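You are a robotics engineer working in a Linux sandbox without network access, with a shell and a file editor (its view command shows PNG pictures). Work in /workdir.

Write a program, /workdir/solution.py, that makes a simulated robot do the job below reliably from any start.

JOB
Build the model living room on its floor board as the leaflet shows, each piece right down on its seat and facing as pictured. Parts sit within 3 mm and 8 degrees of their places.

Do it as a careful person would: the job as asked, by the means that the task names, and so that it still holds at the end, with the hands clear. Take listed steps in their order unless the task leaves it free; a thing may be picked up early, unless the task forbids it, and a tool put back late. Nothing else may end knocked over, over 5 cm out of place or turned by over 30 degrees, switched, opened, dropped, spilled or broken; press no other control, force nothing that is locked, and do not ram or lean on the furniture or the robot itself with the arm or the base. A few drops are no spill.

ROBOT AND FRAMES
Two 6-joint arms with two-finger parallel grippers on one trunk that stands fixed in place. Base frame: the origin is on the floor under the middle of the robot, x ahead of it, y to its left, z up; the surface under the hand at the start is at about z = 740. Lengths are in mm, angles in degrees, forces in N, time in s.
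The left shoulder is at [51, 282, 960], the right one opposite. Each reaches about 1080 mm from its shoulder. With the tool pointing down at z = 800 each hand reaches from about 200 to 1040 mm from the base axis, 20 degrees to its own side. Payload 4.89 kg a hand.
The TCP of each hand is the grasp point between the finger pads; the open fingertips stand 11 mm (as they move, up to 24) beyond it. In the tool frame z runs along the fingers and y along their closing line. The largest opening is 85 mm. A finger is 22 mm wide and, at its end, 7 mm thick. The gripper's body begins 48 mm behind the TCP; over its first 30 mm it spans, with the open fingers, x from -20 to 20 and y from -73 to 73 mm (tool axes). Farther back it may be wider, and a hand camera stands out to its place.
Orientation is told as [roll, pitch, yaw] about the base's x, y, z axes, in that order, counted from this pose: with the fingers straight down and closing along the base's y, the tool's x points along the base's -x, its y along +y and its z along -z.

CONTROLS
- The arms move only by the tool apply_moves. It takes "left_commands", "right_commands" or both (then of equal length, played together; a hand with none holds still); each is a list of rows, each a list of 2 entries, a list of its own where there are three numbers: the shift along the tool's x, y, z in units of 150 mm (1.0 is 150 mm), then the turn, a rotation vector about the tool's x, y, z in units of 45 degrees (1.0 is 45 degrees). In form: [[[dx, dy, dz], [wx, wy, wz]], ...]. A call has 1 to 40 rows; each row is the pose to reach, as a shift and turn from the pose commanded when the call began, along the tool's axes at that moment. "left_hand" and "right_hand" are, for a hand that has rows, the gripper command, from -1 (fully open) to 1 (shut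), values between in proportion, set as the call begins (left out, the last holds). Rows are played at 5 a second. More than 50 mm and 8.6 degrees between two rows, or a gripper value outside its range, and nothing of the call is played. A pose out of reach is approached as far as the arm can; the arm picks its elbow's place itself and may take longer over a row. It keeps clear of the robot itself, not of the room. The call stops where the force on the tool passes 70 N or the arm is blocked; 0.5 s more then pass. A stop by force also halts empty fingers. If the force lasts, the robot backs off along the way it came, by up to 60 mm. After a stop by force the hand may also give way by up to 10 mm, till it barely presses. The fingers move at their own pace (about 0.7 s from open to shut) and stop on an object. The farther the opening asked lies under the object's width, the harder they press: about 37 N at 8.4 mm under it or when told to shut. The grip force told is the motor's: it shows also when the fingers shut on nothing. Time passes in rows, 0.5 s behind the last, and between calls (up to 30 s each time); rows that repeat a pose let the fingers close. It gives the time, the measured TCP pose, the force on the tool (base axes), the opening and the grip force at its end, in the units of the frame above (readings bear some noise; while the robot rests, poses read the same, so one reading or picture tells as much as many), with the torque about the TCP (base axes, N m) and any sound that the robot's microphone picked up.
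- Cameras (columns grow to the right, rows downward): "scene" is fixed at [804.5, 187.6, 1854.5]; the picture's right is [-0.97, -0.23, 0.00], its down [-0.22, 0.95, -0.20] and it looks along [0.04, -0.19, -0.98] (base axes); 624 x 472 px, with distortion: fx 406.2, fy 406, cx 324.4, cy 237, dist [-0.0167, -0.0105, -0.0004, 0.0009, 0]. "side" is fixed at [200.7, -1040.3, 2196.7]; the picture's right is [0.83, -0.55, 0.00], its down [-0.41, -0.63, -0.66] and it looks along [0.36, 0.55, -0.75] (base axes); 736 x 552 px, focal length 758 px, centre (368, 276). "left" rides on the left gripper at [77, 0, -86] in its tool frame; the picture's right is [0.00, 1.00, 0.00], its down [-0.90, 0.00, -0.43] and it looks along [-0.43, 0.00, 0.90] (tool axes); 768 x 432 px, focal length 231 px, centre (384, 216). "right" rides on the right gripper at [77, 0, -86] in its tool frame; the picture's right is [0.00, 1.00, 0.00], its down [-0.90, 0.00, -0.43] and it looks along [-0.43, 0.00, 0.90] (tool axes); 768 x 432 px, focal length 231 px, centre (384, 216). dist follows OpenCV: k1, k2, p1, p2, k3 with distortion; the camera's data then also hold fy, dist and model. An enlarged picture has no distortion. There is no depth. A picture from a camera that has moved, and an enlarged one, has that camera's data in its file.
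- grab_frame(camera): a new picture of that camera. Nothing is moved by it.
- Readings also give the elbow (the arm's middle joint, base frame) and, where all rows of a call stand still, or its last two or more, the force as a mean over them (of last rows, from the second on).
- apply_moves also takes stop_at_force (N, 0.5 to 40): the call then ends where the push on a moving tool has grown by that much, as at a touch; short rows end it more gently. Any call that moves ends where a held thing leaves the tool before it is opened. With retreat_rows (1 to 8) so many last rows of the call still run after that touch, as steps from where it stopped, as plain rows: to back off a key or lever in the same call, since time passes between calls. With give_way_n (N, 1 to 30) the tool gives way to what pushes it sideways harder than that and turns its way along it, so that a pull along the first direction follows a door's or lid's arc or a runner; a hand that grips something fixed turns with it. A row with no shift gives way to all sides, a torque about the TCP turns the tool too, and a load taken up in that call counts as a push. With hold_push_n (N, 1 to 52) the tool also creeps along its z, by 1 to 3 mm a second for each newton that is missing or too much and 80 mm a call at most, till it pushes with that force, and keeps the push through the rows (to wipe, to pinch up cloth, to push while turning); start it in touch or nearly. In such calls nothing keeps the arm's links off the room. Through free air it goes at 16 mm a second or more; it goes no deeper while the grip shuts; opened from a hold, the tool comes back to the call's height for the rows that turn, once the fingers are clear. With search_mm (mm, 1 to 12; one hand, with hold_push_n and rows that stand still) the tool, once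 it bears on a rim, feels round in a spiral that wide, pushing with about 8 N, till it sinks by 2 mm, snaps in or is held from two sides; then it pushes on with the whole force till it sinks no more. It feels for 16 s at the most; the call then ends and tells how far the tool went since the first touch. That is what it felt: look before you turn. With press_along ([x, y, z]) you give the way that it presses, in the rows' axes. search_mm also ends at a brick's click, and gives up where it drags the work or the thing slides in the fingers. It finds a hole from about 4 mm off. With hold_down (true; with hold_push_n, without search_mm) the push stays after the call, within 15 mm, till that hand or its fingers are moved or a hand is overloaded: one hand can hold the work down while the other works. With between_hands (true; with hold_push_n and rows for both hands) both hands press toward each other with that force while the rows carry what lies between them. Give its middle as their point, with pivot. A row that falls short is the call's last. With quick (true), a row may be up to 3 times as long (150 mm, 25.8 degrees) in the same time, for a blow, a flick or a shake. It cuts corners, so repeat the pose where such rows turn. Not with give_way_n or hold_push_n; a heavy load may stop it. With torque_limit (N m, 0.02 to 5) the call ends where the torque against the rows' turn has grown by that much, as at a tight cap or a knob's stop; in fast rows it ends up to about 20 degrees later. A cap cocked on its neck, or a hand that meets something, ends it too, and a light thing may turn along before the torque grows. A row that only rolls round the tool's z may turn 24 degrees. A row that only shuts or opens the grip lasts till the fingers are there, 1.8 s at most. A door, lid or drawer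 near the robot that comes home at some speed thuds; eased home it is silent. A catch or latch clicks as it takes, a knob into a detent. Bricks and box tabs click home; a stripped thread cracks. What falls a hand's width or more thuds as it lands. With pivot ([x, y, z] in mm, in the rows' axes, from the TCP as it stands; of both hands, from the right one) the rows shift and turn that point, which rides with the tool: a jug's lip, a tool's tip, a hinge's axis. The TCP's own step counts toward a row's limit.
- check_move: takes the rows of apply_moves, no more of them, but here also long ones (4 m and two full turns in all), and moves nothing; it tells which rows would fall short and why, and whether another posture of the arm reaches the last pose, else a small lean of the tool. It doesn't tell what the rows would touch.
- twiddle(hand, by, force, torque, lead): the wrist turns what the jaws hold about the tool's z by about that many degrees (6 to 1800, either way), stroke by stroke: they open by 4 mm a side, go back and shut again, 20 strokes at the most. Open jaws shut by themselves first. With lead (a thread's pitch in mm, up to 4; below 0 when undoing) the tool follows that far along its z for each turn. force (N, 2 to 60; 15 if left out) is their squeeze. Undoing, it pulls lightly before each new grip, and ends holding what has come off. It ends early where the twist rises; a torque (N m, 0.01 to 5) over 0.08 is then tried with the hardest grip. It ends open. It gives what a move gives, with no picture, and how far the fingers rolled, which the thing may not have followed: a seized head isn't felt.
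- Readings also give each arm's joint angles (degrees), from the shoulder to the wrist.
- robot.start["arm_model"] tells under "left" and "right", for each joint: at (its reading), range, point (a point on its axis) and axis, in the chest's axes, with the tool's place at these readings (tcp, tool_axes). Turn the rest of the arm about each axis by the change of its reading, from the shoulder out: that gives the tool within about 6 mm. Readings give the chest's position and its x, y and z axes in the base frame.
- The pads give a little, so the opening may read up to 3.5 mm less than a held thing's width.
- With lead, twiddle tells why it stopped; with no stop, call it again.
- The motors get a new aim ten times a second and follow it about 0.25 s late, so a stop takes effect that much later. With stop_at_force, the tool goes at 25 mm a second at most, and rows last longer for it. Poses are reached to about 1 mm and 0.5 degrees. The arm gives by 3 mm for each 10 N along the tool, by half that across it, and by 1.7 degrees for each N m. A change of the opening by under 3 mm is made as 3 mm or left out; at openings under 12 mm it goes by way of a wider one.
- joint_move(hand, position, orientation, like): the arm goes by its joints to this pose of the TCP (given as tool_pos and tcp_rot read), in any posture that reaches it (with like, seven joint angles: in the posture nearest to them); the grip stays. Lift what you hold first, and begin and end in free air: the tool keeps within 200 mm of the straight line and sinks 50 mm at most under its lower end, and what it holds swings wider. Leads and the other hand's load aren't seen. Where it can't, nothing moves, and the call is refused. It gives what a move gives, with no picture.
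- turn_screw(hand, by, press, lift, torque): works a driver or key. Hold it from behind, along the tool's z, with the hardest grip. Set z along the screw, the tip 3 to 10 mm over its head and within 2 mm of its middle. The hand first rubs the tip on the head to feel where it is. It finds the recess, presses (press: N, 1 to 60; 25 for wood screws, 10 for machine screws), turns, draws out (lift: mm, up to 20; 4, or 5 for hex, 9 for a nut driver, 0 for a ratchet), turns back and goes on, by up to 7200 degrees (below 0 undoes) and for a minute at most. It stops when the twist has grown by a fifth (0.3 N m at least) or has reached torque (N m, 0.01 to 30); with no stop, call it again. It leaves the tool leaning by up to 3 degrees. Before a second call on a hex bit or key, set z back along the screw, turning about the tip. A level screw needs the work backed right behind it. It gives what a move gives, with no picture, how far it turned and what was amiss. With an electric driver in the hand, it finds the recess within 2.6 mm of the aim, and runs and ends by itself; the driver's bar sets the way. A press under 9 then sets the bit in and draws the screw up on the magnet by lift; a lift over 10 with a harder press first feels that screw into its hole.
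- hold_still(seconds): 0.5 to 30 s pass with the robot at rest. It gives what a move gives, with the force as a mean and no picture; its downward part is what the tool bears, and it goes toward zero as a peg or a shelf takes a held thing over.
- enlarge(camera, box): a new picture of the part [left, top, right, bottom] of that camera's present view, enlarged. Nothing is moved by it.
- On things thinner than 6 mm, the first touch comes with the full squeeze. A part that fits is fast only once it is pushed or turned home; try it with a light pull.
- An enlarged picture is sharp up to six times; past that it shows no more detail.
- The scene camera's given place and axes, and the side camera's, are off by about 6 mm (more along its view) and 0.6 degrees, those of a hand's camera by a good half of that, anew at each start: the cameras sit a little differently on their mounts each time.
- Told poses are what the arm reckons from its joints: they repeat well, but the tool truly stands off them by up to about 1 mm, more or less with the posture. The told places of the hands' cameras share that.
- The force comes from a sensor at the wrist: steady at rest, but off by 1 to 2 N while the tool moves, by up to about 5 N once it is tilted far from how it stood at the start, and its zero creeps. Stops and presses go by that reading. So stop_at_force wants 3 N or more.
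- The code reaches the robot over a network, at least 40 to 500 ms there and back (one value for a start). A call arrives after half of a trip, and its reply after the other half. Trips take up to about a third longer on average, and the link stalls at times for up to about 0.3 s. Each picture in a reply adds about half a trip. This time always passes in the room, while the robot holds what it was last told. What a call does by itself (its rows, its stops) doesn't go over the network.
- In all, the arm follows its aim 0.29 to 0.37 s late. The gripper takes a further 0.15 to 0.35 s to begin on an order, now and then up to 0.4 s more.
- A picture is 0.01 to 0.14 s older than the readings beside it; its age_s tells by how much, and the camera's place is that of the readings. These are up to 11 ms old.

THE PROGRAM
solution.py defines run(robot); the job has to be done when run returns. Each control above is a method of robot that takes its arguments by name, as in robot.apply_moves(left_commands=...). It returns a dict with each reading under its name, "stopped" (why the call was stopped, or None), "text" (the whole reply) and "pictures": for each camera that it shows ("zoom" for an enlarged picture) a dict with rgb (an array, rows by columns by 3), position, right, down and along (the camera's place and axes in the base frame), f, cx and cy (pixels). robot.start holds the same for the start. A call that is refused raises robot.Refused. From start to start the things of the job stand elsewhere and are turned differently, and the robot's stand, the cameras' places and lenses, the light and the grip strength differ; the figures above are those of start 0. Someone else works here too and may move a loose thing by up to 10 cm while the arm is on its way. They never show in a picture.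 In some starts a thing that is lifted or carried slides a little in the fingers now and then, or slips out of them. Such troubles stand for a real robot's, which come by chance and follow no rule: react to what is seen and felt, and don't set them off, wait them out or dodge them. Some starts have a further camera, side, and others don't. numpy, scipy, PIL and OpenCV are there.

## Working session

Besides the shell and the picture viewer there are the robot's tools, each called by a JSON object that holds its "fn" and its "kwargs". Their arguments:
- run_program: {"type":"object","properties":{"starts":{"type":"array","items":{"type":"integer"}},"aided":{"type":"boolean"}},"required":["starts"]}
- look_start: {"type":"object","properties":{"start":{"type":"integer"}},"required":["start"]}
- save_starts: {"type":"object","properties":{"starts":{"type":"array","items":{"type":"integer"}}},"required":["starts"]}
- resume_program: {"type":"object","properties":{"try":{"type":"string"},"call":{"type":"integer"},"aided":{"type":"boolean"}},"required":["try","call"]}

Start 0 reads:
time_s: 0.0
left_tool_pos: [647.7, 248.5, 1026.9]
left_tcp_rot: [0.0, 0.0, 0.0]
left_contact_force: [0.0, 0.0, 0.0]
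left_wrist_torque: [0.0, 0.0, 0.0]
left_finger_gap: 85.3
left_grip_force: 0.0
left_joint angles: [3.6, 16.1, 0.0, 88.6, 104.8, 90.0, 3.6]
left_elbow: [177.1, 405.9, 1368.0]
right_tool_pos: [724.9, -270.2, 984.6]
right_tcp_rot: [0.0, 0.0, 0.0]
right_contact_force: [0.0, 0.0, 0.0]
right_wrist_torque: [0.0, 0.0, 0.0]
right_finger_gap: 85.3
right_grip_force: 0.0
right_joint angles: [1.4, 27.0, 0.0, 79.6, 106.6, 90.0, 1.3]
right_elbow: [253.1, -408.0, 1338.9]
chest position: [-0.1, -0.2, 960.0]
chest axes: [[1.0, 0.0, 0.0], [0.0, 1.0, 0.0], [0.0, 0.0, 1.0]]
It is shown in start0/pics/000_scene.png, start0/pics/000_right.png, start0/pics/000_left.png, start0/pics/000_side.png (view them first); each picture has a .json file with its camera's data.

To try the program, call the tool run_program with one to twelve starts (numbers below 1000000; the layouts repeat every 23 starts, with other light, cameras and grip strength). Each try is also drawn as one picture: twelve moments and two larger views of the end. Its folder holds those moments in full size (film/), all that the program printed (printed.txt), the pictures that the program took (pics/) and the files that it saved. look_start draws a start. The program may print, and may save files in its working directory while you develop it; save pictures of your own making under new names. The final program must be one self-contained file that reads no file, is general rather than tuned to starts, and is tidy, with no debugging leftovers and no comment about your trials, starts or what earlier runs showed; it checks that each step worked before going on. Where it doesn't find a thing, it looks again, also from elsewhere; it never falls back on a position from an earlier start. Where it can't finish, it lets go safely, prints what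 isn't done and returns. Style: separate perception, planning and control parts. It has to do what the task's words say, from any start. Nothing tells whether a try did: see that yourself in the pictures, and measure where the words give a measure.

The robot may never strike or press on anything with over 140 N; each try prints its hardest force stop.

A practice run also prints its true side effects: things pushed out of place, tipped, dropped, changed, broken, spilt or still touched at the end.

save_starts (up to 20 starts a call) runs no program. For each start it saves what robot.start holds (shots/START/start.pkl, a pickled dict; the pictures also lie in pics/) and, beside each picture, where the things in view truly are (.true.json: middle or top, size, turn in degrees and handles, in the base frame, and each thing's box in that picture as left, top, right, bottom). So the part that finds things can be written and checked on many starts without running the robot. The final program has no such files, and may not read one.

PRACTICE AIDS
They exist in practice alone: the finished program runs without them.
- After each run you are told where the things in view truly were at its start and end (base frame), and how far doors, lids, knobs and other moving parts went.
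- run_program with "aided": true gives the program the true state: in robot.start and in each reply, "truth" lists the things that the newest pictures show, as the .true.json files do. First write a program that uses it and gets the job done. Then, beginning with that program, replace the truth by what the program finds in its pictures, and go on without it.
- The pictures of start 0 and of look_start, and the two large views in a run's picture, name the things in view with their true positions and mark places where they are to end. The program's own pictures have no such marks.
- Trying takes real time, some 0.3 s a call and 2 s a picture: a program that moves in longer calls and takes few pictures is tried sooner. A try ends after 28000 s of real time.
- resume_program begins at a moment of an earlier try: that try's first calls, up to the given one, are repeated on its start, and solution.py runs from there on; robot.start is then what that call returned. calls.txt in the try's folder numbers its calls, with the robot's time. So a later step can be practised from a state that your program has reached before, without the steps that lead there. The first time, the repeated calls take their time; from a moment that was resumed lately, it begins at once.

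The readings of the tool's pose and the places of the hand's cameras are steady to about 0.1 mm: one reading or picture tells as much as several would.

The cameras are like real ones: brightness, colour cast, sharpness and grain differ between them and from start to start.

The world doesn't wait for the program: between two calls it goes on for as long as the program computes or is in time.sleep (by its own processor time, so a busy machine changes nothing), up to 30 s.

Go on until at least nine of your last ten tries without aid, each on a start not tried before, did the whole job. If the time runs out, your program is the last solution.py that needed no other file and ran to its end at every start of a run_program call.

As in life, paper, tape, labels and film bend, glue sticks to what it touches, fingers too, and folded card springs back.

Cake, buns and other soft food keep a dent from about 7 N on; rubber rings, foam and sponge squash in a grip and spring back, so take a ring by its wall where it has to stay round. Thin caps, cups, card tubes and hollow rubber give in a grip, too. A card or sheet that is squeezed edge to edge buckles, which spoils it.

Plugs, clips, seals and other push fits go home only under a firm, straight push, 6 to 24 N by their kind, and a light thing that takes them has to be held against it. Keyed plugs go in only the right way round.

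```bash
cd /workdir && ls -laR . | head -50 && cat start0/pics/*.json; nproc; free -g; python3 -c "import cv2, scipy, numpy; print(cv2.__version__, scipy.__version__, numpy.__version__)"; python3 --version; pip list 2>/dev/null
```

```text
.:
total 16
drwxr-xr-x  4 agent agent 4096 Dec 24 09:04 .
drwxr-xr-x 22 root  root  4096 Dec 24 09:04 ..
drwxr-xr-x  2 agent agent 4096 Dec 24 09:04 pics
drwxr-xr-x  3 agent agent 4096 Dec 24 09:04 start0

./pics:
total 8
drwxr-xr-x 2 agent agent 4096 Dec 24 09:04 .
drwxr-xr-x 4 agent agent 4096 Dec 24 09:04 ..

./start0:
total 12
drwxr-xr-x 3 agent agent 4096 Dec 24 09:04 .
drwxr-xr-x 4 agent agent 4096 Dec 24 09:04 ..
drwxr-xr-x 2 agent agent 4096 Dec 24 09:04 pics

./start0/pics:
total 2024
drwxr-xr-x 2 agent agent   4096 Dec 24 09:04 .
drwxr-xr-x 3 agent agent   4096 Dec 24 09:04 ..
-rw-r--r-- 1 agent agent    195 Jan  1  1970 000_left.json
-rw-r--r-- 1 agent agent 512396 Jan  1  1970 000_left.png
-rw-r--r-- 1 agent agent    194 Jan  1  1970 000_right.json
-rw-r--r-- 1 agent agent 492733 Jan  1  1970 000_right.png
-rw-r--r-- 1 agent agent    276 Jan  1  1970 000_scene.json
-rw-r--r-- 1 agent agent 376774 Jan  1  1970 000_scene.png
-rw-r--r-- 1 agent agent    198 Jan  1  1970 000_side.json
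-rw-r--r-- 1 agent agent 655641 Jan  1  1970 000_side.png
{"position": [570.9, 248.6, 1111.9], "right": [0.0017, 1.0, -0.0023], "down": [0.9026, -0.0006, 0.4305], "along": [0.4305, -0.0028, -0.9026], "f": 231.3, "cx": 384.0, "cy": 216.0, "age_s": 0.044}{"position": [647.8, -271.1, 1070.4], "right": [0.0007, 1.0, -0.0017], "down": [0.9029, 0.0001, 0.4298], "along": [0.4298, -0.0018, -0.9029], "f": 231.3, "cx": 384.0, "cy": 216.0, "age_s": 0.03}{"position": [804.5, 187.6, 1854.5], "right": [-0.974, -0.2264, 0.0], "down": [-0.2219, 0.9547, -0.1984], "along": [0.0449, -0.1933, -0.9801], "f": 406.2, "cx": 324.4, "cy": 237.0, "fy": 406.0, "dist": [-0.0167, -0.0105, -0.0004, 0.0009, 0], "model": "radial", "age_s": 0.033}{"position": [200.7, -1040.3, 2196.7], "right": [0.8344, -0.5511, 0.0], "down": [-0.4141, -0.6271, -0.6598], "along": [0.3636, 0.5506, -0.7515], "f": 758.3, "cx": 368.0, "cy": 276.0, "age_s": 0.047}2
               total        used        free      shared  buff/cache   available
Mem:               3           0           3           0           0           3
Swap:              0           0           0
4.12.0 1.16.1 2.3.5
Python 3.13.15
```

View /workdir/start0/pics/000_scene.png

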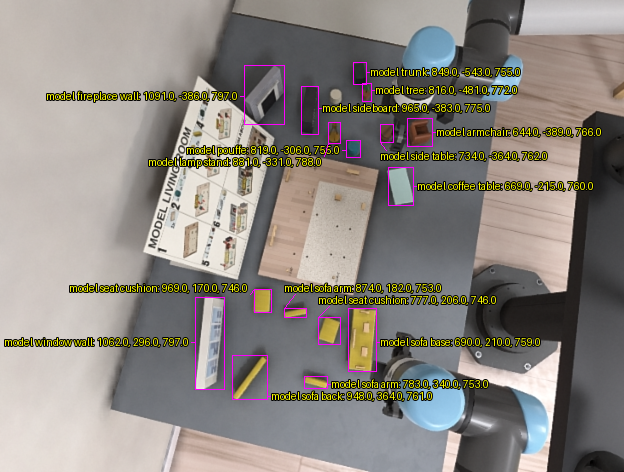

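View /workdir/start0/pics/000_right.png

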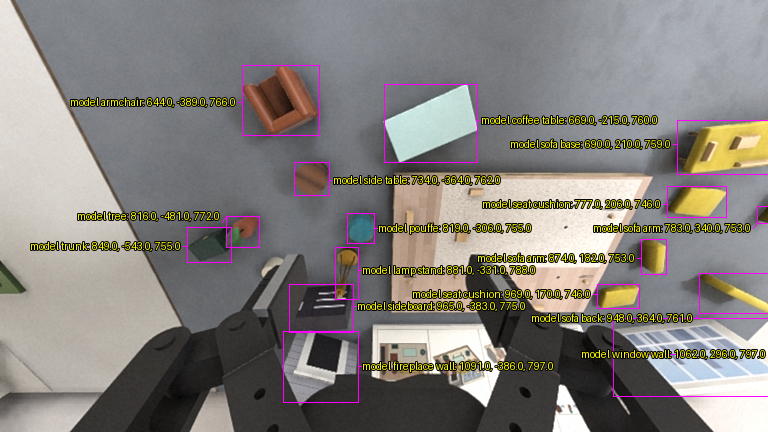

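View /workdir/start0/pics/000_left.png

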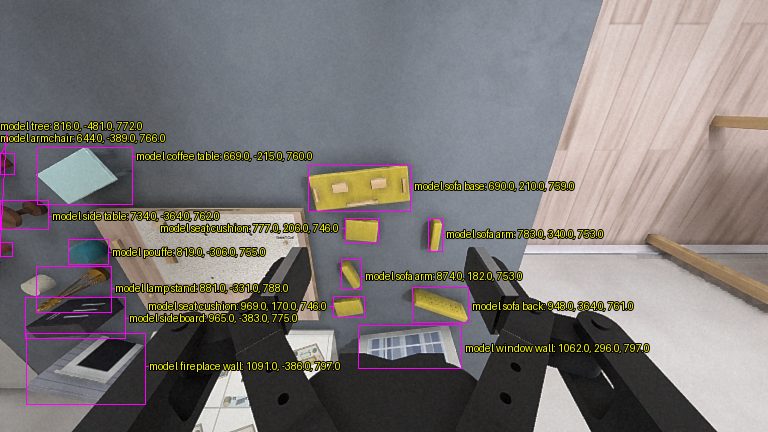

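View /workdir/start0/pics/000_side.png

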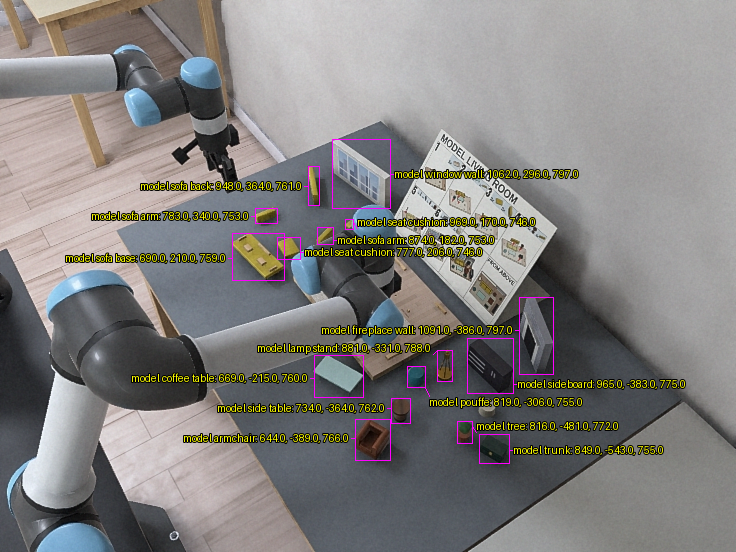

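{"fn": "save_starts", "kwargs": {"starts": [0,1,2,3,4,5,6,7,8,9,10,11,12,13,14,15,16,17,18,19]}}

```text
shots/0: start.pkl, pics/000_scene.true.json, pics/000_right.true.json, pics/000_left.true.json, pics/000_side.true.json
shots/1: start.pkl, pics/000_scene.true.json, pics/000_right.true.json, pics/000_left.true.json, pics/000_side.true.json
shots/2: start.pkl, pics/000_scene.true.json, pics/000_right.true.json, pics/000_left.true.json, pics/000_side.true.json
shots/3: start.pkl, pics/000_scene.true.json, pics/000_right.true.json, pics/000_left.true.json, pics/000_side.true.json
shots/4: start.pkl, pics/000_scene.true.json, pics/000_right.true.json, pics/000_left.true.json, pics/000_side.true.json
shots/5: start.pkl, pics/000_scene.true.json, pics/000_right.true.json, pics/000_left.true.json, pics/000_side.true.json
shots/6: start.pkl, pics/000_scene.true.json, pics/000_right.true.json, pics/000_left.true.json, pics/000_side.true.json
shots/7: start.pkl, pics/000_scene.true.json, pics/000_right.true.json, pics/000_left.true.json, pics/000_side.true.json
shots/8: start.pkl, pics/000_scene.true.json, pics/000_right.true.json, pics/000_left.true.json, pics/000_side.true.json
shots/9: start.pkl, pics/000_scene.true.json, pics/000_right.true.json, pics/000_left.true.json, pics/000_side.true.json
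shots/10: start.pkl, pics/000_scene.true.json, pics/000_right.true.json, pics/000_left.true.json, pics/000_side.true.json
shots/11: start.pkl, pics/000_scene.true.json, pics/000_right.true.json, pics/000_left.true.json, pics/000_side.true.json
shots/12: start.pkl, pics/000_scene.true.json, pics/000_right.true.json, pics/000_left.true.json, pics/000_side.true.json
shots/13: start.pkl, pics/000_scene.true.json, pics/000_right.true.json, pics/000_left.true.json, pics/000_side.true.json
shots/14: start.pkl, pics/000_scene.true.json, pics/000_right.true.json, pics/000_left.true.json, pics/000_side.true.json
shots/15: start.pkl, pics/000_scene.true.json, pics/000_right.true.json, pics/000_left.true.json, pics/000_side.true.json
shots/16: start.pkl, pics/000_scene.true.json, pics/000_right.true.json, pics/000_left.true.json, pics/000_side.true.json
shots/17: start.pkl, pics/000_scene.true.json, pics/000_right.true.json, pics/000_left.true.json, pics/000_side.true.json
shots/18: start.pkl, pics/000_scene.true.json, pics/000_right.true.json, pics/000_left.true.json, pics/000_side.true.json
shots/19: start.pkl, pics/000_scene.true.json, pics/000_right.true.json, pics/000_left.true.json, pics/000_side.true.json
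```

{"fn": "save_starts", "kwargs": {"starts": [20,21,22,23,24,25]}}

```text
shots/20: start.pkl, pics/000_scene.true.json, pics/000_right.true.json, pics/000_left.true.json, pics/000_side.true.json
shots/21: start.pkl, pics/000_scene.true.json, pics/000_right.true.json, pics/000_left.true.json, pics/000_side.true.json
shots/22: start.pkl, pics/000_scene.true.json, pics/000_right.true.json, pics/000_left.true.json, pics/000_side.true.json
shots/23: start.pkl, pics/000_scene.true.json, pics/000_right.true.json, pics/000_left.true.json, pics/000_side.true.json
shots/24: start.pkl, pics/000_scene.true.json, pics/000_right.true.json, pics/000_left.true.json, pics/000_side.true.json
shots/25: start.pkl, pics/000_scene.true.json, pics/000_right.true.json, pics/000_left.true.json, pics/000_side.true.json
```

```bash
cd /workdir && ls shots/0 shots/0/pics; cat shots/0/pics/000_scene.true.json; echo; python3 -c "
import pickle
d=pickle.load(open('shots/0/start.pkl','rb'))
for k,v in d.items():
    if k=='pictures':
        for c,p in v.items(): print(c,{a:(b if a!='rgb' else b.shape) for a,b in p.items()})
    else: print(k,repr(v))
"
```

```text
shots/0:
pics
start.pkl

shots/0/pics:
000_left.json
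000_left.png
000_left.true.json
000_right.json
000_right.png
000_right.true.json
000_scene.json
000_scene.png
000_scene.true.json
000_side.json
000_side.png
000_side.true.json
{"time_s": 0.0, "things": [{"name": "model window wall", "centre": [1062.0, 296.0, 797.0], "size": [212.0, 20.0, 115.0], "yaw": -80.0, "tilt": 0, "foot_top_z": [740.0, 855.0], "box": [195, 297, 224, 389]}, {"name": "model fireplace wall", "centre": [1091.0, -386.0, 797.0], "size": [132.0, 27.0, 115.0], "yaw": -114.0, "tilt": 0, "foot_top_z": [740.0, 855.0], "box": [244, 65, 284, 124]}, {"name": "model sofa base", "centre": [690.0, 210.0, 759.0], "size": [154.0, 58.0, 39.0], "yaw": -83.0, "tilt": 0, "foot_top_z": [740.0, 779.0], "box": [348, 308, 376, 371]}, {"name": "model sofa arm", "centre": [783.0, 340.0, 753.0], "size": [15.0, 58.0, 26.0], "yaw": -92.0, "tilt": 0, "foot_top_z": [740.0, 766.0], "box": [304, 376, 327, 388]}, {"name": "model seat cushion", "centre": [777.0, 206.0, 746.0], "size": [59.0, 42.0, 13.0], "yaw": -96.0, "tilt": 0, "foot_top_z": [740.0, 753.0], "box": [318, 317, 340, 344]}, {"name": "model sofa arm", "centre": [874.0, 182.0, 753.0], "size": [15.0, 58.0, 26.0], "yaw": -66.0, "tilt": 0, "foot_top_z": [740.0, 766.0], "box": [284, 308, 306, 317]}, {"name": "model seat cushion", "centre": [969.0, 170.0, 746.0], "size": [59.0, 42.0, 13.0], "yaw": -79.0, "tilt": 0, "foot_top_z": [740.0, 753.0], "box": [254, 289, 271, 312]}, {"name": "model sofa back", "centre": [948.0, 364.0, 761.0], "size": [120.0, 14.0, 42.0], "yaw": -114.0, "tilt": 0, "foot_top_z": [740.0, 782.0], "box": [232, 355, 267, 399]}, {"name": "model coffee table", "centre": [669.0, -215.0, 760.0], "size": [100.0, 52.0, 40.0], "yaw": -67.0, "tilt": 0, "foot_top_z": [740.0, 780.0], "box": [388, 167, 413, 205]}, {"name":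 "model sideboard", "centre": [965.0, -383.0, 775.0], "size": [108.0, 32.0, 70.0], "yaw": -86.0, "tilt": 0, "foot_top_z": [740.0, 810.0], "box": [301, 86, 318, 134]}, {"name": "model armchair", "centre": [644.0, -389.0, 766.0], "size": [56.0, 55.0, 53.0], "yaw": -66.0, "tilt": 0, "foot_top_z": [740.0, 793.0], "box": [407, 118, 432, 146]}, {"name": "model trunk", "centre": [849.0, -543.0, 755.0], "size": [50.0, 30.0, 31.0], "yaw": -68.0, "tilt": 0, "foot_top_z": [740.0, 771.0], "box": [353, 62, 366, 84]}, {"name": "model pouffe", "centre": [819.0, -306.0, 755.0], "size": [40.0, 40.0, 31.0], "yaw": -102.0, "tilt": 0, "foot_top_z": [740.0, 771.0], "box": [346, 140, 360, 157]}, {"name": "model side table", "centre": [734.0, -364.0, 762.0], "size": [40.0, 40.0, 45.0], "yaw": -120.0, "tilt": 0, "foot_top_z": [740.0, 785.0], "box": [380, 124, 393, 142]}, {"name": "model tree", "centre": [816.0, -481.0, 772.0], "size": [28.0, 28.0, 64.0], "yaw": -83.0, "tilt": 0, "foot_top_z": [740.0, 804.0], "box": [362, 83, 371, 101]}, {"name": "model lamp stand", "centre": [881.0, -331.0, 788.0], "size": [34.0, 34.0, 97.0], "yaw": -100.0, "tilt": 0, "foot_top_z": [740.0, 837.0], "box": [328, 122, 340, 143]}]}
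stopped None
text 'time_s: 0.0\nleft_tool_pos: [647.7, 248.5, 1026.9]\nleft_tcp_rot: [0.0, 0.0, 0.0]\nleft_contact_force: [0.0, 0.0, 0.0]\nleft_wrist_torque: [0.0, 0.0, 0.0]\nleft_finger_gap: 85.3\nleft_grip_force: 0.0\nleft_joint angles: [3.6, 16.1, 0.0, 88.6, 104.8, 90.0, 3.6]\nleft_elbow: [177.1, 405.9, 1368.0]\nright_tool_pos: [724.9, -270.2, 984.6]\nright_tcp_rot: [0.0, 0.0, 0.0]\nright_contact_force: [0.0, 0.0, 0.0]\nright_wrist_torque: [0.0, 0.0, 0.0]\nright_finger_gap: 85.3\nright_grip_force: 0.0\nright_joint angles: [1.4, 27.0, 0.0, 79.6, 106.6, 90.0, 1.3]\nright_elbow: [253.1, -408.0, 1338.9]\nchest position: [-0.1, -0.2, 960.0]\nchest axes: [[1.0, 0.0, 0.0], [0.0, 1.0, 0.0], [0.0, 0.0, 1.0]]'
time_s 0.0
left_tool_pos [647.7, 248.5, 1026.9]
left_tcp_rot [0.0, 0.0, 0.0]
left_contact_force [0.0, 0.0, 0.0]
left_wrist_torque [0.0, 0.0, 0.0]
left_finger_gap 85.3
left_grip_force 0.0
left_joint angles [3.6, 16.1, 0.0, 88.6, 104.8, 90.0, 3.6]
left_elbow [177.1, 405.9, 1368.0]
right_tool_pos [724.9, -270.2, 984.6]
right_tcp_rot [0.0, 0.0, 0.0]
right_contact_force [0.0, 0.0, 0.0]
right_wrist_torque [0.0, 0.0, 0.0]
right_finger_gap 85.3
right_grip_force 0.0
right_joint angles [1.4, 27.0, 0.0, 79.6, 106.6, 90.0, 1.3]
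right_elbow [253.1, -408.0, 1338.9]
chest position [-0.1, -0.2, 960.0]
chest axes [[1.0, 0.0, 0.0], [0.0, 1.0, 0.0], [0.0, 0.0, 1.0]]
scene {'position': array([ 804.5,  187.6, 1854.5]), 'right': array([-0.974 , -0.2264,  0.    ]), 'down': array([-0.2219,  0.9547, -0.1984]), 'along': array([ 0.0449, -0.1933, -0.9801]), 'f': 406.2, 'cx': 324.4, 'cy': 237.0, 'fy': 406.0, 'dist': array([-0.0167, -0.0105, -0.0004,  0.0009,  0.    ]), 'model': 'radial', 'age_s': 0.033, 'rgb': (472, 624, 3)}
right {'position': array([ 647.8, -271.1, 1070.4]), 'right': array([ 7.0e-04,  1.0e+00, -1.7e-03]), 'down': array([9.029e-01, 1.000e-04, 4.298e-01]), 'along': array([ 0.4298, -0.0018, -0.9029]), 'f': 231.3, 'cx': 384.0, 'cy': 216.0, 'age_s': 0.03, 'rgb': (432, 768, 3)}
left {'position': array([ 570.9,  248.6, 1111.9]), 'right': array([ 0.0017,  1.    , -0.0023]), 'down': array([ 9.026e-01, -6.000e-04,  4.305e-01]), 'along': array([ 0.4305, -0.0028, -0.9026]), 'f': 231.3, 'cx': 384.0, 'cy': 216.0, 'age_s': 0.044, 'rgb': (432, 768, 3)}
side {'position': array([  200.7, -1040.3,  2196.7]), 'right': array([ 0.8344, -0.5511,  0.    ]), 'down': array([-0.4141, -0.6271, -0.6598]), 'along': array([ 0.3636,  0.5506, -0.7515]), 'f': 758.3, 'cx': 368.0, 'cy': 276.0, 'age_s': 0.047, 'rgb': (552, 736, 3)}
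arm_model {'left': {'at': [3.6, 16.12, 0.0, 88.61, 104.78, 89.98, 3.56], 'range': [[-170.0, 170.0], [-95.0, 112.0], [0.0, 0.0], [2.0, 164.0], [-66.0, 273.0], [-170.0, 170.0], [-175.0, 175.0]], 'point': [[60.0, 420.0, 0.0], [51.3, 282.3, 0.0], [51.3, 282.3, 0.0], [177.3, 405.6, 408.3], [555.7, 381.8, 308.6], [547.7, 255.0, 308.6], [647.6, 248.7, 208.7]], 'axis': [[0.0, 0.0, -1.0], [0.0629, 0.998, 0.0], [0.0, 0.0, 0.0], [0.0629, 0.998, 0.0], [-0.0629, -0.998, 0.0], [0.998, -0.0629, 0.0008], [-0.0008, 0.0004, 1.0]], 'slides': [False, False, False, False, False, False, False], 'tcp': [647.7, 248.6, 66.7], 'tool_axes': [[-1.0, 0.0008, -0.0008], [0.0008, 1.0, -0.0004], [0.0008, -0.0004, -1.0]]}, 'right': {'at': [1.35, 26.98, 0.0, 79.65, 106.64, 90.0, 1.34], 'range': [[-170.0, 170.0], [-95.0, 112.0], [0.0, 0.0], [2.0, 164.0], [-66.0, 273.0], [-170.0, 170.0], [-175.0, 175.0]], 'point': [[60.0, -420.0, 0.0], [56.8, -282.0, 0.0], [56.8, -282.0, 0.0], [252.6, -408.5, 378.7], [628.1, -399.6, 266.6], [625.1, -272.6, 266.6], [725.1, -270.3, 166.6]], 'axis': [[0.0, 0.0, 1.0], [-0.0236, 0.9997, 0.0], [0.0, 0.0, 0.0], [-0.0236, 0.9997, 0.0], [0.0236, -0.9997, 0.0], [-0.9997, -0.0236, -0.0003], [0.0003, 0.0, -1.0]], 'slides': [False, False, False, False, False, False, False], 'tcp': [725.1, -270.3, 24.6], 'tool_axes': [[-1.0, -0.0002, -0.0003], [-0.0002, 1.0, 0.0], [0.0003, 0.0, -1.0]]}}
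```

```bash
cd /workdir && mkdir -p tmp && python3 -c "
import pickle,json,glob
import numpy as np
from PIL import Image
for s in range(26):
    d=pickle.load(open(f'shots/{s}/start.pkl','rb'))
    th={}
    for f in glob.glob(f'shots/{s}/pics/*.true.json'):
        for t in json.load(open(f))['things']:
            th[(t['name'],tuple(t['centre']))]=t
    print('START',s,list(d['pictures']),d['left_tool_pos'],d['right_tool_pos'],d['pictures']['scene']['position'],d['pictures']['scene']['f'],d['pictures']['scene']['rgb'].shape,d['pictures']['left']['f'],d['pictures']['left']['rgb'].shape, d['chest position'],len(th))
    if s<6:
      for k,t in sorted(th.items()): print('   ',t['name'],t['centre'],t['size'],t['yaw'],t['tilt'],t['foot_top_z'],{a:b for a,b in t.items() if a not in('name','centre','size','yaw','tilt','foot_top_z','box')})
"
python3 -c "
from PIL import Image
for g in range(3):
    W=Image.new('RGB',(624*3,472*3))
    for i in range(9):
        s=g*9+i
        if s>25: break
        W.paste(Image.open(f'/workdir/shots/{s}/pics/000_scene.png').resize((624,472)),(624*(i%3),472*(i//3)))
    W.save(f'/workdir/tmp/m{g}.png')
"
```

```text
START 0 ['scene', 'right', 'left', 'side'] [647.7, 248.5, 1026.9] [724.9, -270.2, 984.6] [ 804.5  187.6 1854.5] 406.2 (472, 624, 3) 231.3 (432, 768, 3) [-0.1, -0.2, 960.0] 16
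    model armchair [644.0, -389.0, 766.0] [56.0, 55.0, 53.0] -66.0 0 [740.0, 793.0] {}
    model coffee table [669.0, -215.0, 760.0] [100.0, 52.0, 40.0] -67.0 0 [740.0, 780.0] {}
    model fireplace wall [1091.0, -386.0, 797.0] [132.0, 27.0, 115.0] -114.0 0 [740.0, 855.0] {}
    model lamp stand [881.0, -331.0, 788.0] [34.0, 34.0, 97.0] -100.0 0 [740.0, 837.0] {}
    model pouffe [819.0, -306.0, 755.0] [40.0, 40.0, 31.0] -102.0 0 [740.0, 771.0] {}
    model seat cushion [777.0, 206.0, 746.0] [59.0, 42.0, 13.0] -96.0 0 [740.0, 753.0] {}
    model seat cushion [969.0, 170.0, 746.0] [59.0, 42.0, 13.0] -79.0 0 [740.0, 753.0] {}
    model side table [734.0, -364.0, 762.0] [40.0, 40.0, 45.0] -120.0 0 [740.0, 785.0] {}
    model sideboard [965.0, -383.0, 775.0] [108.0, 32.0, 70.0] -86.0 0 [740.0, 810.0] {}
    model sofa arm [783.0, 340.0, 753.0] [15.0, 58.0, 26.0] -92.0 0 [740.0, 766.0] {}
    model sofa arm [874.0, 182.0, 753.0] [15.0, 58.0, 26.0] -66.0 0 [740.0, 766.0] {}
    model sofa back [948.0, 364.0, 761.0] [120.0, 14.0, 42.0] -114.0 0 [740.0, 782.0] {}
    model sofa base [690.0, 210.0, 759.0] [154.0, 58.0, 39.0] -83.0 0 [740.0, 779.0] {}
    model tree [816.0, -481.0, 772.0] [28.0, 28.0, 64.0] -83.0 0 [740.0, 804.0] {}
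    model trunk [849.0, -543.0, 755.0] [50.0, 30.0, 31.0] -68.0 0 [740.0, 771.0] {}
    model window wall [1062.0, 296.0, 797.0] [212.0, 20.0, 115.0] -80.0 0 [740.0, 855.0] {}
START 1 ['scene', 'right', 'left', 'side'] [646.7, 283.5, 1005.2] [571.3, -246.3, 1001.5] [ 566.7 -359.6 1812.5] 469.9 (472, 624, 3) 231.3 (432, 768, 3) [-0.1, -0.2, 960.0] 16
    model armchair [664.0, -361.0, 766.0] [56.0, 55.0, 53.0] -94.0 0 [740.0, 793.0] {}
    model coffee table [660.0, -230.0, 760.0] [100.0, 52.0, 40.0] -56.0 0 [740.0, 780.0] {}
    model fireplace wall [1069.0, -388.0, 797.0] [132.0, 27.0, 115.0] -70.0 0 [740.0, 855.0] {}
    model lamp stand [881.0, -311.0, 788.0] [34.0, 34.0, 97.0] -87.0 0 [740.0, 837.0] {}
    model pouffe [772.0, -342.0, 755.0] [40.0, 40.0, 31.0] -78.0 0 [740.0, 771.0] {}
    model seat cushion [855.0, 183.0, 746.0] [59.0, 42.0, 13.0] -115.0 0 [740.0, 753.0] {}
    model seat cushion [925.0, 239.0, 746.0] [59.0, 42.0, 13.0] -90.0 0 [740.0, 753.0] {}
    model side table [798.0, -418.0, 762.0] [40.0, 40.0, 45.0] -80.0 0 [740.0, 785.0] {}
    model sideboard [976.0, -342.0, 775.0] [108.0, 32.0, 70.0] -72.0 0 [740.0, 810.0] {}
    model sofa arm [852.0, 387.0, 753.0] [15.0, 58.0, 26.0] -83.0 0 [740.0, 766.0] {}
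    model sofa arm [942.0, 331.0, 753.0] [15.0, 58.0, 26.0] -86.0 0 [740.0, 766.0] {}
    model sofa back [986.0, 221.0, 761.0] [120.0, 14.0, 42.0] -102.0 0 [740.0, 782.0] {}
    model sofa base [724.0, 249.0, 759.0] [154.0, 58.0, 39.0] -92.0 0 [740.0, 779.0] {}
    model tree [964.0, -481.0, 772.0] [28.0, 28.0, 64.0] -93.0 0 [740.0, 804.0] {}
    model trunk [898.0, -525.0, 755.0] [50.0, 30.0, 31.0] -97.0 0 [740.0, 771.0] {}
    model window wall [1043.0, 231.0, 797.0] [212.0, 20.0, 115.0] -87.0 0 [740.0, 855.0] {}
START 2 ['scene', 'right', 'left', 'side'] [654.8, 225.6, 1023.2] [489.8, -272.0, 1070.2] [ 568.9 -112.6 1888.9] 550.4 (472, 624, 3) 231.3 (432, 768, 3) [0.1, 0.0, 960.0] 16
    model armchair [663.0, -364.0, 766.0] [56.0, 55.0, 53.0] -87.0 0 [740.0, 793.0] {}
    model coffee table [642.0, -223.0, 760.0] [100.0, 52.0, 40.0] -124.0 0 [740.0, 780.0] {}
    model fireplace wall [1074.0, -311.0, 797.0] [132.0, 27.0, 115.0] -86.0 0 [740.0, 855.0] {}
    model lamp stand [884.0, -302.0, 788.0] [34.0, 34.0, 97.0] -113.0 0 [740.0, 837.0] {}
    model pouffe [801.0, -324.0, 755.0] [40.0, 40.0, 31.0] -80.0 0 [740.0, 771.0] {}
    model seat cushion [850.0, 173.0, 746.0] [59.0, 42.0, 13.0] -121.0 0 [740.0, 753.0] {}
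    model seat cushion [934.0, 235.0, 746.0] [59.0, 42.0, 13.0] -82.0 0 [740.0, 753.0] {}
    model side table [737.0, -392.0, 762.0] [40.0, 40.0, 45.0] -77.0 0 [740.0, 785.0] {}
    model sideboard [983.0, -366.0, 775.0] [108.0, 32.0, 70.0] -104.0 0 [740.0, 810.0] {}
    model sofa arm [785.0, 308.0, 753.0] [15.0, 58.0, 26.0] -99.0 0 [740.0, 766.0] {}
    model sofa arm [846.0, 383.0, 753.0] [15.0, 58.0, 26.0] -111.0 0 [740.0, 766.0] {}
    model sofa back [938.0, 356.0, 761.0] [120.0, 14.0, 42.0] -75.0 0 [740.0, 782.0] {}
    model sofa base [627.0, 194.0, 759.0] [154.0, 58.0, 39.0] -84.0 0 [740.0, 779.0] {}
    model tree [762.0, -506.0, 772.0] [28.0, 28.0, 64.0] -60.0 0 [740.0, 804.0] {}
    model trunk [980.0, -515.0, 755.0] [50.0, 30.0, 31.0] -61.0 0 [740.0, 771.0] {}
    model window wall [1029.0, 244.0, 797.0] [212.0, 20.0, 115.0] -99.0 0 [740.0, 855.0] {}
START 3 ['scene', 'right', 'left', 'side'] [667.4, 318.0, 1048.2] [684.4, -274.0, 1060.5] [ 948.6   45.  1833.6] 490.1 (472, 624, 3) 231.3 (432, 768, 3) [-0.1, -0.2, 959.9] 16
    model armchair [759.0, -474.0, 766.0] [56.0, 55.0, 53.0] -73.0 0 [740.0, 793.0] {}
    model coffee table [671.0, -284.0, 760.0] [100.0, 52.0, 40.0] -73.0 0 [740.0, 780.0] {}
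    model fireplace wall [1034.0, -360.0, 797.0] [132.0, 27.0, 115.0] -89.0 0 [740.0, 855.0] {}
    model lamp stand [905.0, -304.0, 788.0] [34.0, 34.0, 97.0] -115.0 0 [740.0, 837.0] {}
    model pouffe [823.0, -310.0, 755.0] [40.0, 40.0, 31.0] -102.0 0 [740.0, 771.0] {}
    model seat cushion [830.0, 237.0, 746.0] [59.0, 42.0, 13.0] -91.0 0 [740.0, 753.0] {}
    model seat cushion [969.0, 153.0, 746.0] [59.0, 42.0, 13.0] -94.0 0 [740.0, 753.0] {}
    model side table [802.0, -385.0, 762.0] [40.0, 40.0, 45.0] -61.0 0 [740.0, 785.0] {}
    model sideboard [963.0, -357.0, 775.0] [108.0, 32.0, 70.0] -90.0 0 [740.0, 810.0] {}
    model sofa arm [836.0, 337.0, 753.0] [15.0, 58.0, 26.0] -101.0 0 [740.0, 766.0] {}
    model sofa arm [888.0, 179.0, 753.0] [15.0, 58.0, 26.0] -88.0 0 [740.0, 766.0] {}
    model sofa back [918.0, 316.0, 761.0] [120.0, 14.0, 42.0] -105.0 0 [740.0, 782.0] {}
    model sofa base [700.0, 257.0, 759.0] [154.0, 58.0, 39.0] -125.0 0 [740.0, 779.0] {}
    model tree [836.0, -479.0, 772.0] [28.0, 28.0, 64.0] -97.0 0 [740.0, 804.0] {}
    model trunk [976.0, -459.0, 755.0] [50.0, 30.0, 31.0] -122.0 0 [740.0, 771.0] {}
    model window wall [1035.0, 234.0, 797.0] [212.0, 20.0, 115.0] -96.0 0 [740.0, 855.0] {}
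START 4 ['scene', 'right', 'left', 'side'] [609.5, 232.7, 1069.8] [582.4, -253.0, 1016.3] [ 715.2  -34.5 1858.3] 542.6 (472, 624, 3) 231.3 (432, 768, 3) [0.1, -0.1, 960.1] 16
    model armchair [641.0, -482.0, 766.0] [56.0, 55.0, 53.0] -99.0 0 [740.0, 793.0] {}
    model coffee table [643.0, -227.0, 760.0] [100.0, 52.0, 40.0] -126.0 0 [740.0, 780.0] {}
    model fireplace wall [1115.0, -383.0, 797.0] [132.0, 27.0, 115.0] -88.0 0 [740.0, 855.0] {}
    model lamp stand [924.0, -313.0, 788.0] [34.0, 34.0, 97.0] -92.0 0 [740.0, 837.0] {}
    model pouffe [847.0, -317.0, 755.0] [40.0, 40.0, 31.0] -102.0 0 [740.0, 771.0] {}
    model seat cushion [855.0, 212.0, 746.0] [59.0, 42.0, 13.0] -83.0 0 [740.0, 753.0] {}
    model seat cushion [923.0, 184.0, 746.0] [59.0, 42.0, 13.0] -91.0 0 [740.0, 753.0] {}
    model side table [819.0, -396.0, 762.0] [40.0, 40.0, 45.0] -63.0 0 [740.0, 785.0] {}
    model sideboard [979.0, -356.0, 775.0] [108.0, 32.0, 70.0] -84.0 0 [740.0, 810.0] {}
    model sofa arm [778.0, 302.0, 753.0] [15.0, 58.0, 26.0] -76.0 0 [740.0, 766.0] {}
    model sofa arm [925.0, 352.0, 753.0] [15.0, 58.0, 26.0] -62.0 0 [740.0, 766.0] {}
    model sofa back [970.0, 205.0, 761.0] [120.0, 14.0, 42.0] -92.0 0 [740.0, 782.0] {}
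    model sofa base [657.0, 212.0, 759.0] [154.0, 58.0, 39.0] -116.0 0 [740.0, 779.0] {}
    model tree [729.0, -444.0, 772.0] [28.0, 28.0, 64.0] -129.0 0 [740.0, 804.0] {}
    model trunk [942.0, -501.0, 755.0] [50.0, 30.0, 31.0] -87.0 0 [740.0, 771.0] {}
    model window wall [1027.0, 179.0, 797.0] [212.0, 20.0, 115.0] -90.0 0 [740.0, 855.0] {}
START 5 ['scene', 'right', 'left', 'side'] [695.6, 296.3, 1049.8] [385.0, -630.6, 988.1] [ 470.9 -215.  1962.3] 558.1 (472, 624, 3) 231.3 (432, 768, 3) [0.1, -0.1, 960.0] 16
    model armchair [772.0, -504.0, 766.0] [56.0, 55.0, 53.0] -67.0 0 [740.0, 793.0] {}
    model coffee table [674.0, -266.0, 760.0] [100.0, 52.0, 40.0] -107.0 0 [740.0, 780.0] {}
    model fireplace wall [1054.0, -363.0, 797.0] [132.0, 27.0, 115.0] -91.0 0 [740.0, 855.0] {}
    model lamp stand [911.0, -354.0, 788.0] [34.0, 34.0, 97.0] -87.0 0 [740.0, 837.0] {}
    model pouffe [830.0, -321.0, 755.0] [40.0, 40.0, 31.0] -57.0 0 [740.0, 771.0] {}
    model seat cushion [837.0, 237.0, 746.0] [59.0, 42.0, 13.0] -93.0 0 [740.0, 753.0] {}
    model seat cushion [938.0, 168.0, 746.0] [59.0, 42.0, 13.0] -78.0 0 [740.0, 753.0] {}
    model side table [836.0, -410.0, 762.0] [40.0, 40.0, 45.0] -73.0 0 [740.0, 785.0] {}
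    model sideboard [976.0, -379.0, 775.0] [108.0, 32.0, 70.0] -78.0 0 [740.0, 810.0] {}
    model sofa arm [805.0, 359.0, 753.0] [15.0, 58.0, 26.0] -61.0 0 [740.0, 766.0] {}
    model sofa arm [913.0, 235.0, 753.0] [15.0, 58.0, 26.0] -84.0 0 [740.0, 766.0] {}
    model sofa back [914.0, 355.0, 761.0] [120.0, 14.0, 42.0] -81.0 0 [740.0, 782.0] {}
    model sofa base [707.0, 222.0, 759.0] [154.0, 58.0, 39.0] -71.0 0 [740.0, 779.0] {}
    model tree [890.0, -499.0, 772.0] [28.0, 28.0, 64.0] -71.0 0 [740.0, 804.0] {}
    model trunk [968.0, -523.0, 755.0] [50.0, 30.0, 31.0] -128.0 0 [740.0, 771.0] {}
    model window wall [1036.0, 289.0, 797.0] [212.0, 20.0, 115.0] -100.0 0 [740.0, 855.0] {}
START 6 ['scene', 'right', 'left', 'side'] [618.3, 284.7, 1031.1] [628.8, -282.5, 1010.3] [ 588.1 -162.7 1830.1] 520.1 (472, 624, 3) 231.3 (432, 768, 3) [-0.1, 0.0, 959.9] 16
START 7 ['scene', 'right', 'left', 'side'] [506.0, 241.2, 1085.0] [624.3, -351.0, 1014.4] [ 552.2  121.  1874.3] 562.0 (472, 624, 3) 231.3 (432, 768, 3) [0.1, 0.1, 960.1] 16
START 8 ['scene', 'right', 'left', 'side'] [623.1, 174.5, 1047.2] [638.7, -346.4, 1045.0] [ 592.4 -275.8 1838.7] 430.3 (472, 624, 3) 231.3 (432, 768, 3) [0.1, 0.0, 960.0] 16
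START 9 ['scene', 'right', 'left', 'side'] [699.0, 200.5, 981.3] [723.8, -341.7, 985.9] [ 591.4  129.3 1834.1] 491.1 (472, 624, 3) 231.3 (432, 768, 3) [0.0, 0.1, 960.1] 16
START 10 ['scene', 'right', 'left', 'side'] [584.9, 266.8, 1030.0] [699.3, -361.3, 1045.9] [ 492.8   99.1 1832.7] 565.0 (472, 624, 3) 231.3 (432, 768, 3) [0.1, -0.0, 959.8] 16
START 11 ['scene', 'right', 'left', 'side'] [713.2, 292.7, 994.0] [673.0, -395.1, 1058.7] [ 482.1 -115.9 1801. ] 493.1 (472, 624, 3) 231.3 (432, 768, 3) [0.1, -0.1, 960.1] 16
START 12 ['scene', 'right', 'left', 'side'] [505.8, 241.2, 1089.3] [648.5, -362.2, 1007.7] [ 563.4 -286.4 1840.7] 419.8 (472, 624, 3) 231.3 (432, 768, 3) [-0.0, 0.2, 960.2] 16
START 13 ['scene', 'right', 'left', 'side'] [525.8, 194.3, 1090.5] [666.5, -352.5, 1039.6] [ 575.3  -34.4 1912.4] 559.0 (472, 624, 3) 231.3 (432, 768, 3) [-0.0, -0.0, 960.0] 16
START 14 ['scene', 'right', 'left', 'side'] [554.6, 225.4, 1088.1] [681.7, -406.7, 990.9] [ 557.6  116.  1840.9] 559.2 (472, 624, 3) 231.3 (432, 768, 3) [-0.0, -0.0, 960.2] 16
START 15 ['scene', 'right', 'left', 'side'] [571.2, 205.9, 997.8] [691.3, -371.3, 1066.8] [ 569.9   72.4 1863.1] 458.3 (472, 624, 3) 231.3 (432, 768, 3) [0.1, 0.1, 960.0] 16
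START 16 ['scene', 'right', 'left', 'side'] [594.5, 159.4, 1076.5] [573.9, -246.1, 1024.8] [ 880.1 -198.2 1872.4] 397.1 (472, 624, 3) 231.3 (432, 768, 3) [0.2, 0.0, 960.1] 16
START 17 ['scene', 'right', 'left', 'side'] [654.0, 271.4, 1073.2] [627.3, -259.6, 1028.5] [ 537.7 -333.3 1837.3] 457.8 (472, 624, 3) 231.3 (432, 768, 3) [-0.1, 0.1, 959.9] 16
START 18 ['scene', 'right', 'left', 'side'] [535.1, 166.2, 1080.9] [633.4, -362.4, 1040.4] [ 622.2  -18.2 1861. ] 554.9 (472, 624, 3) 231.3 (432, 768, 3) [0.2, -0.0, 960.2] 16
START 19 ['scene', 'right', 'left', 'side'] [619.1, 217.2, 1088.7] [687.6, -328.6, 1037.3] [ 477.  165. 2188.] 636.7 (472, 624, 3) 231.3 (432, 768, 3) [-0.1, -0.1, 960.1] 16
START 20 ['scene', 'right', 'left', 'side'] [607.6, 251.6, 1048.4] [564.2, -283.7, 1062.3] [ 633.2  -83.3 1846.4] 538.8 (472, 624, 3) 231.3 (432, 768, 3) [-0.1, 0.0, 959.9] 16
START 21 ['scene', 'right', 'left', 'side'] [609.7, 286.8, 1088.5] [687.0, -224.9, 1018.4] [ 587.2  176.8 1826.3] 545.4 (472, 624, 3) 231.3 (432, 768, 3) [-0.0, 0.1, 960.1] 16
START 22 ['scene', 'right', 'left', 'side'] [518.0, 214.4, 1081.0] [528.2, -310.5, 1016.4] [ 588.6  110.8 1855.2] 490.7 (472, 624, 3) 231.3 (432, 768, 3) [0.1, 0.1, 959.9] 16
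START 23 ['scene', 'right', 'left', 'side'] [535.5, 165.1, 1001.1] [700.4, -276.4, 996.5] [ 982.2 -248.4 1863.7] 378.0 (472, 624, 3) 231.3 (432, 768, 3) [0.2, -0.1, 959.9] 16
START 24 ['scene', 'right', 'left', 'side'] [587.0, 290.6, 1011.3] [586.6, -314.8, 1075.4] [ 642.5  161.6 1842.8] 394.2 (472, 624, 3) 231.3 (432, 768, 3) [0.0, 0.1, 960.1] 16
START 25 ['scene', 'right', 'left', 'side'] [659.2, 296.6, 1076.3] [588.6, -274.9, 1044.9] [ 614.9 -345.2 1839.9] 439.6 (472, 624, 3) 231.3 (432, 768, 3) [0.2, -0.1, 959.8] 16
```

View /workdir/tmp/m0.png

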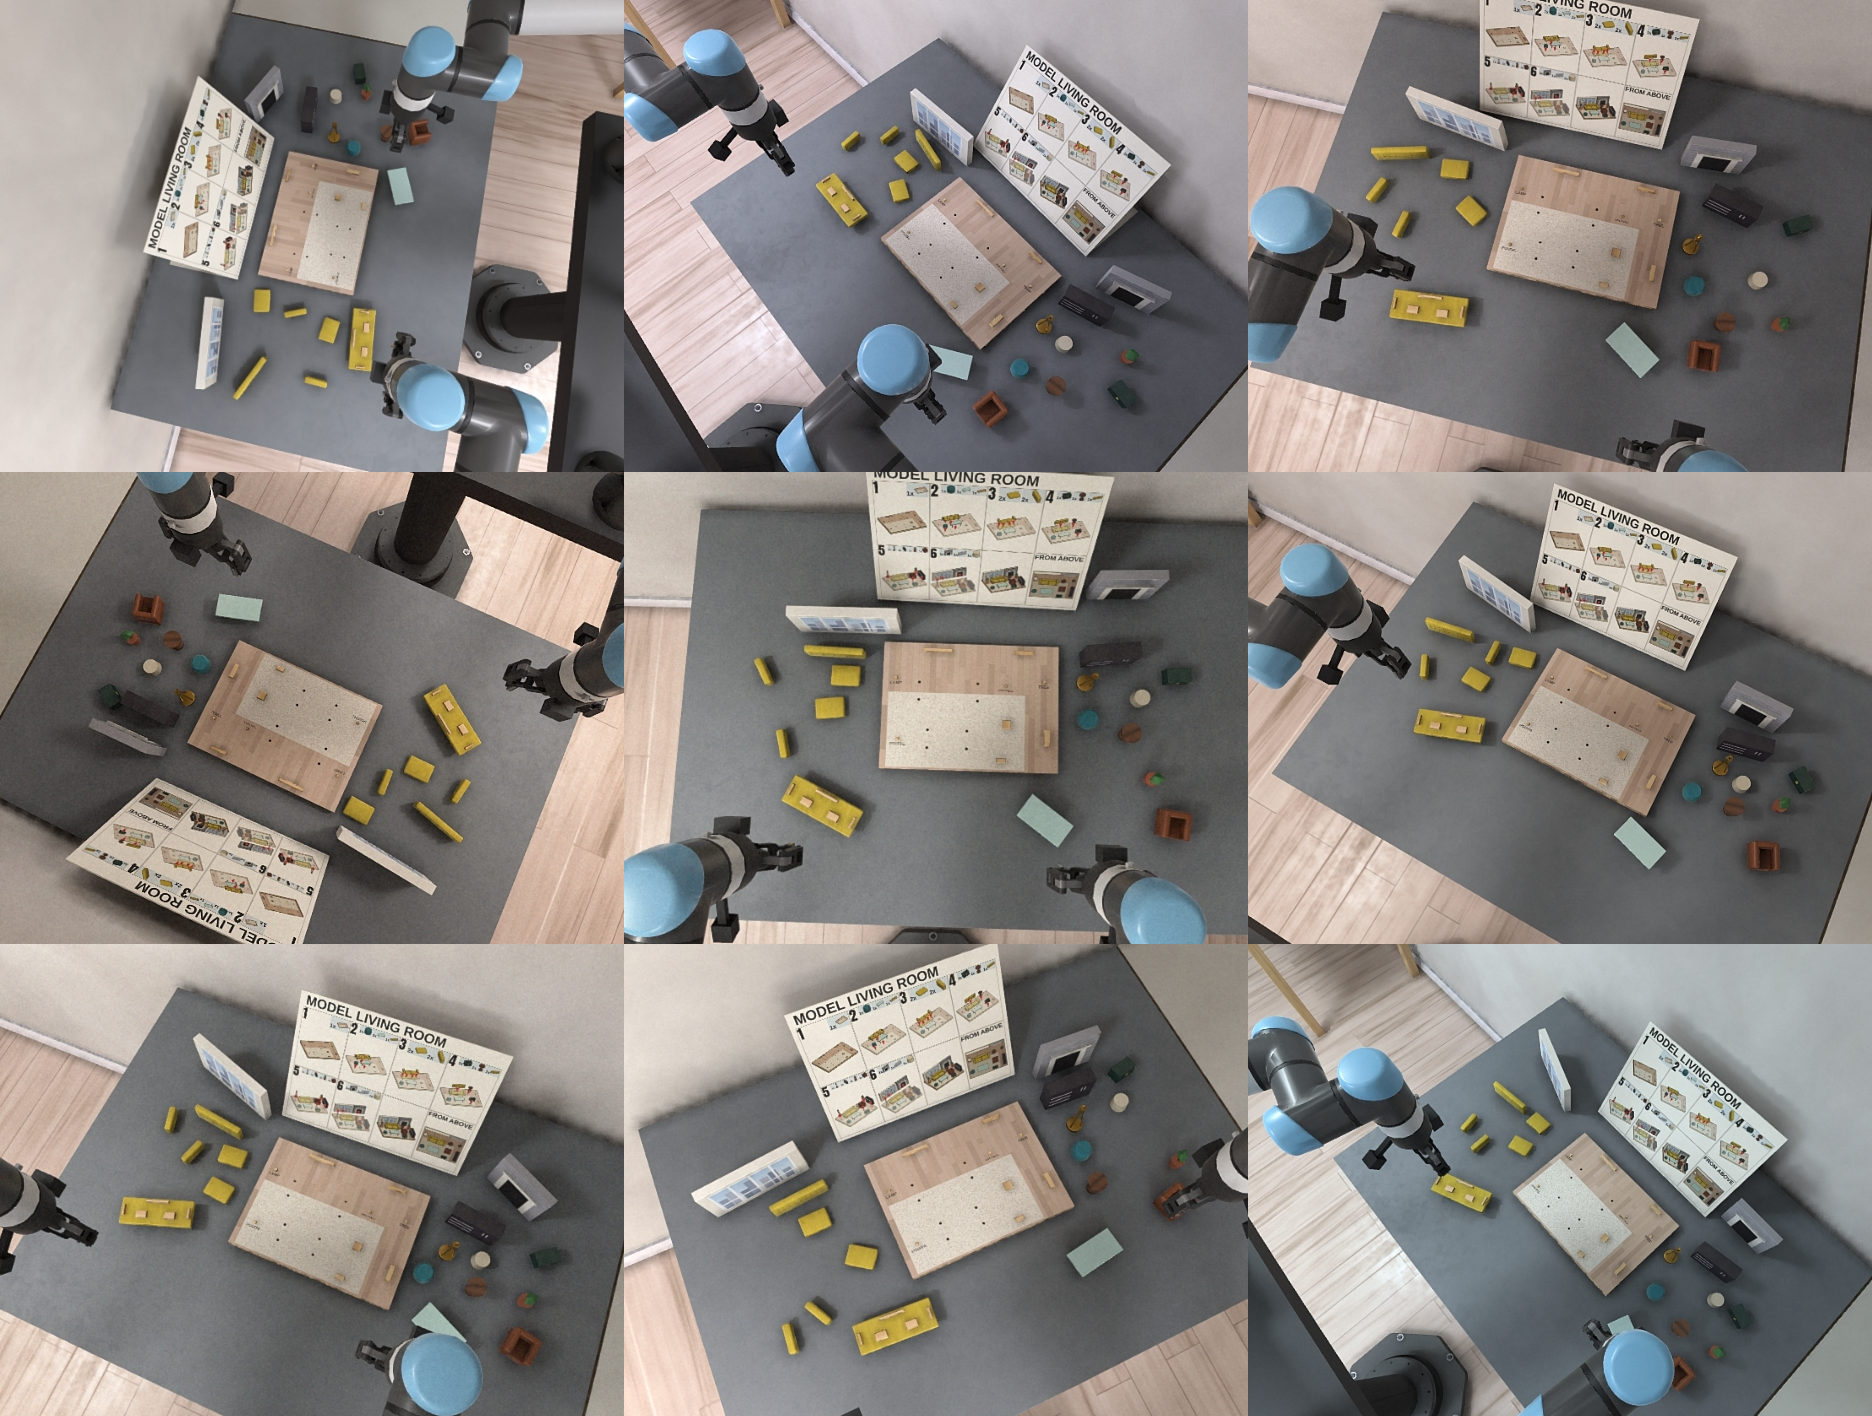

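```bash
cd /workdir && cat > solution.py <<'EOF'
import numpy as np, pickle
def run(robot):
    r=robot.enlarge(camera='scene',box=[230,0,500,150])
    print(r['text']); print({k:(v if k!='rgb' else v.shape) for k,v in r['pictures']['zoom'].items()})
    for b in ([240,10,370,80],[360,10,490,80],[245,70,375,140],[355,75,485,145],[245,165,445,310],[150,120,300,260],[440,80,590,220],[440,190,590,330],[380,290,590,400],[120,250,260,380]):
        r=robot.enlarge(camera='scene',box=b)
        print({k:(v if k!='rgb' else v.shape) for k,v in r['pictures']['zoom'].items()}, r.get('time_s'))
    print(robot.start.get('truth'))
    r=robot.apply_moves(left_commands=[[[0,0,0.1],[0,0,0]]])
    print(r['text']); print(r.keys(), r['pictures'].keys())
    print(r.get('truth'))
    r=robot.check_move(left_commands=[[[-4,0,0.1],[0,0,0]],[[-2,0,0.1],[0,0,0]]])
    print(r)
    r=robot.hold_still(seconds=0.5)
    print(r)
    print(dir(robot))
EOF
```

```text
(no output)
```

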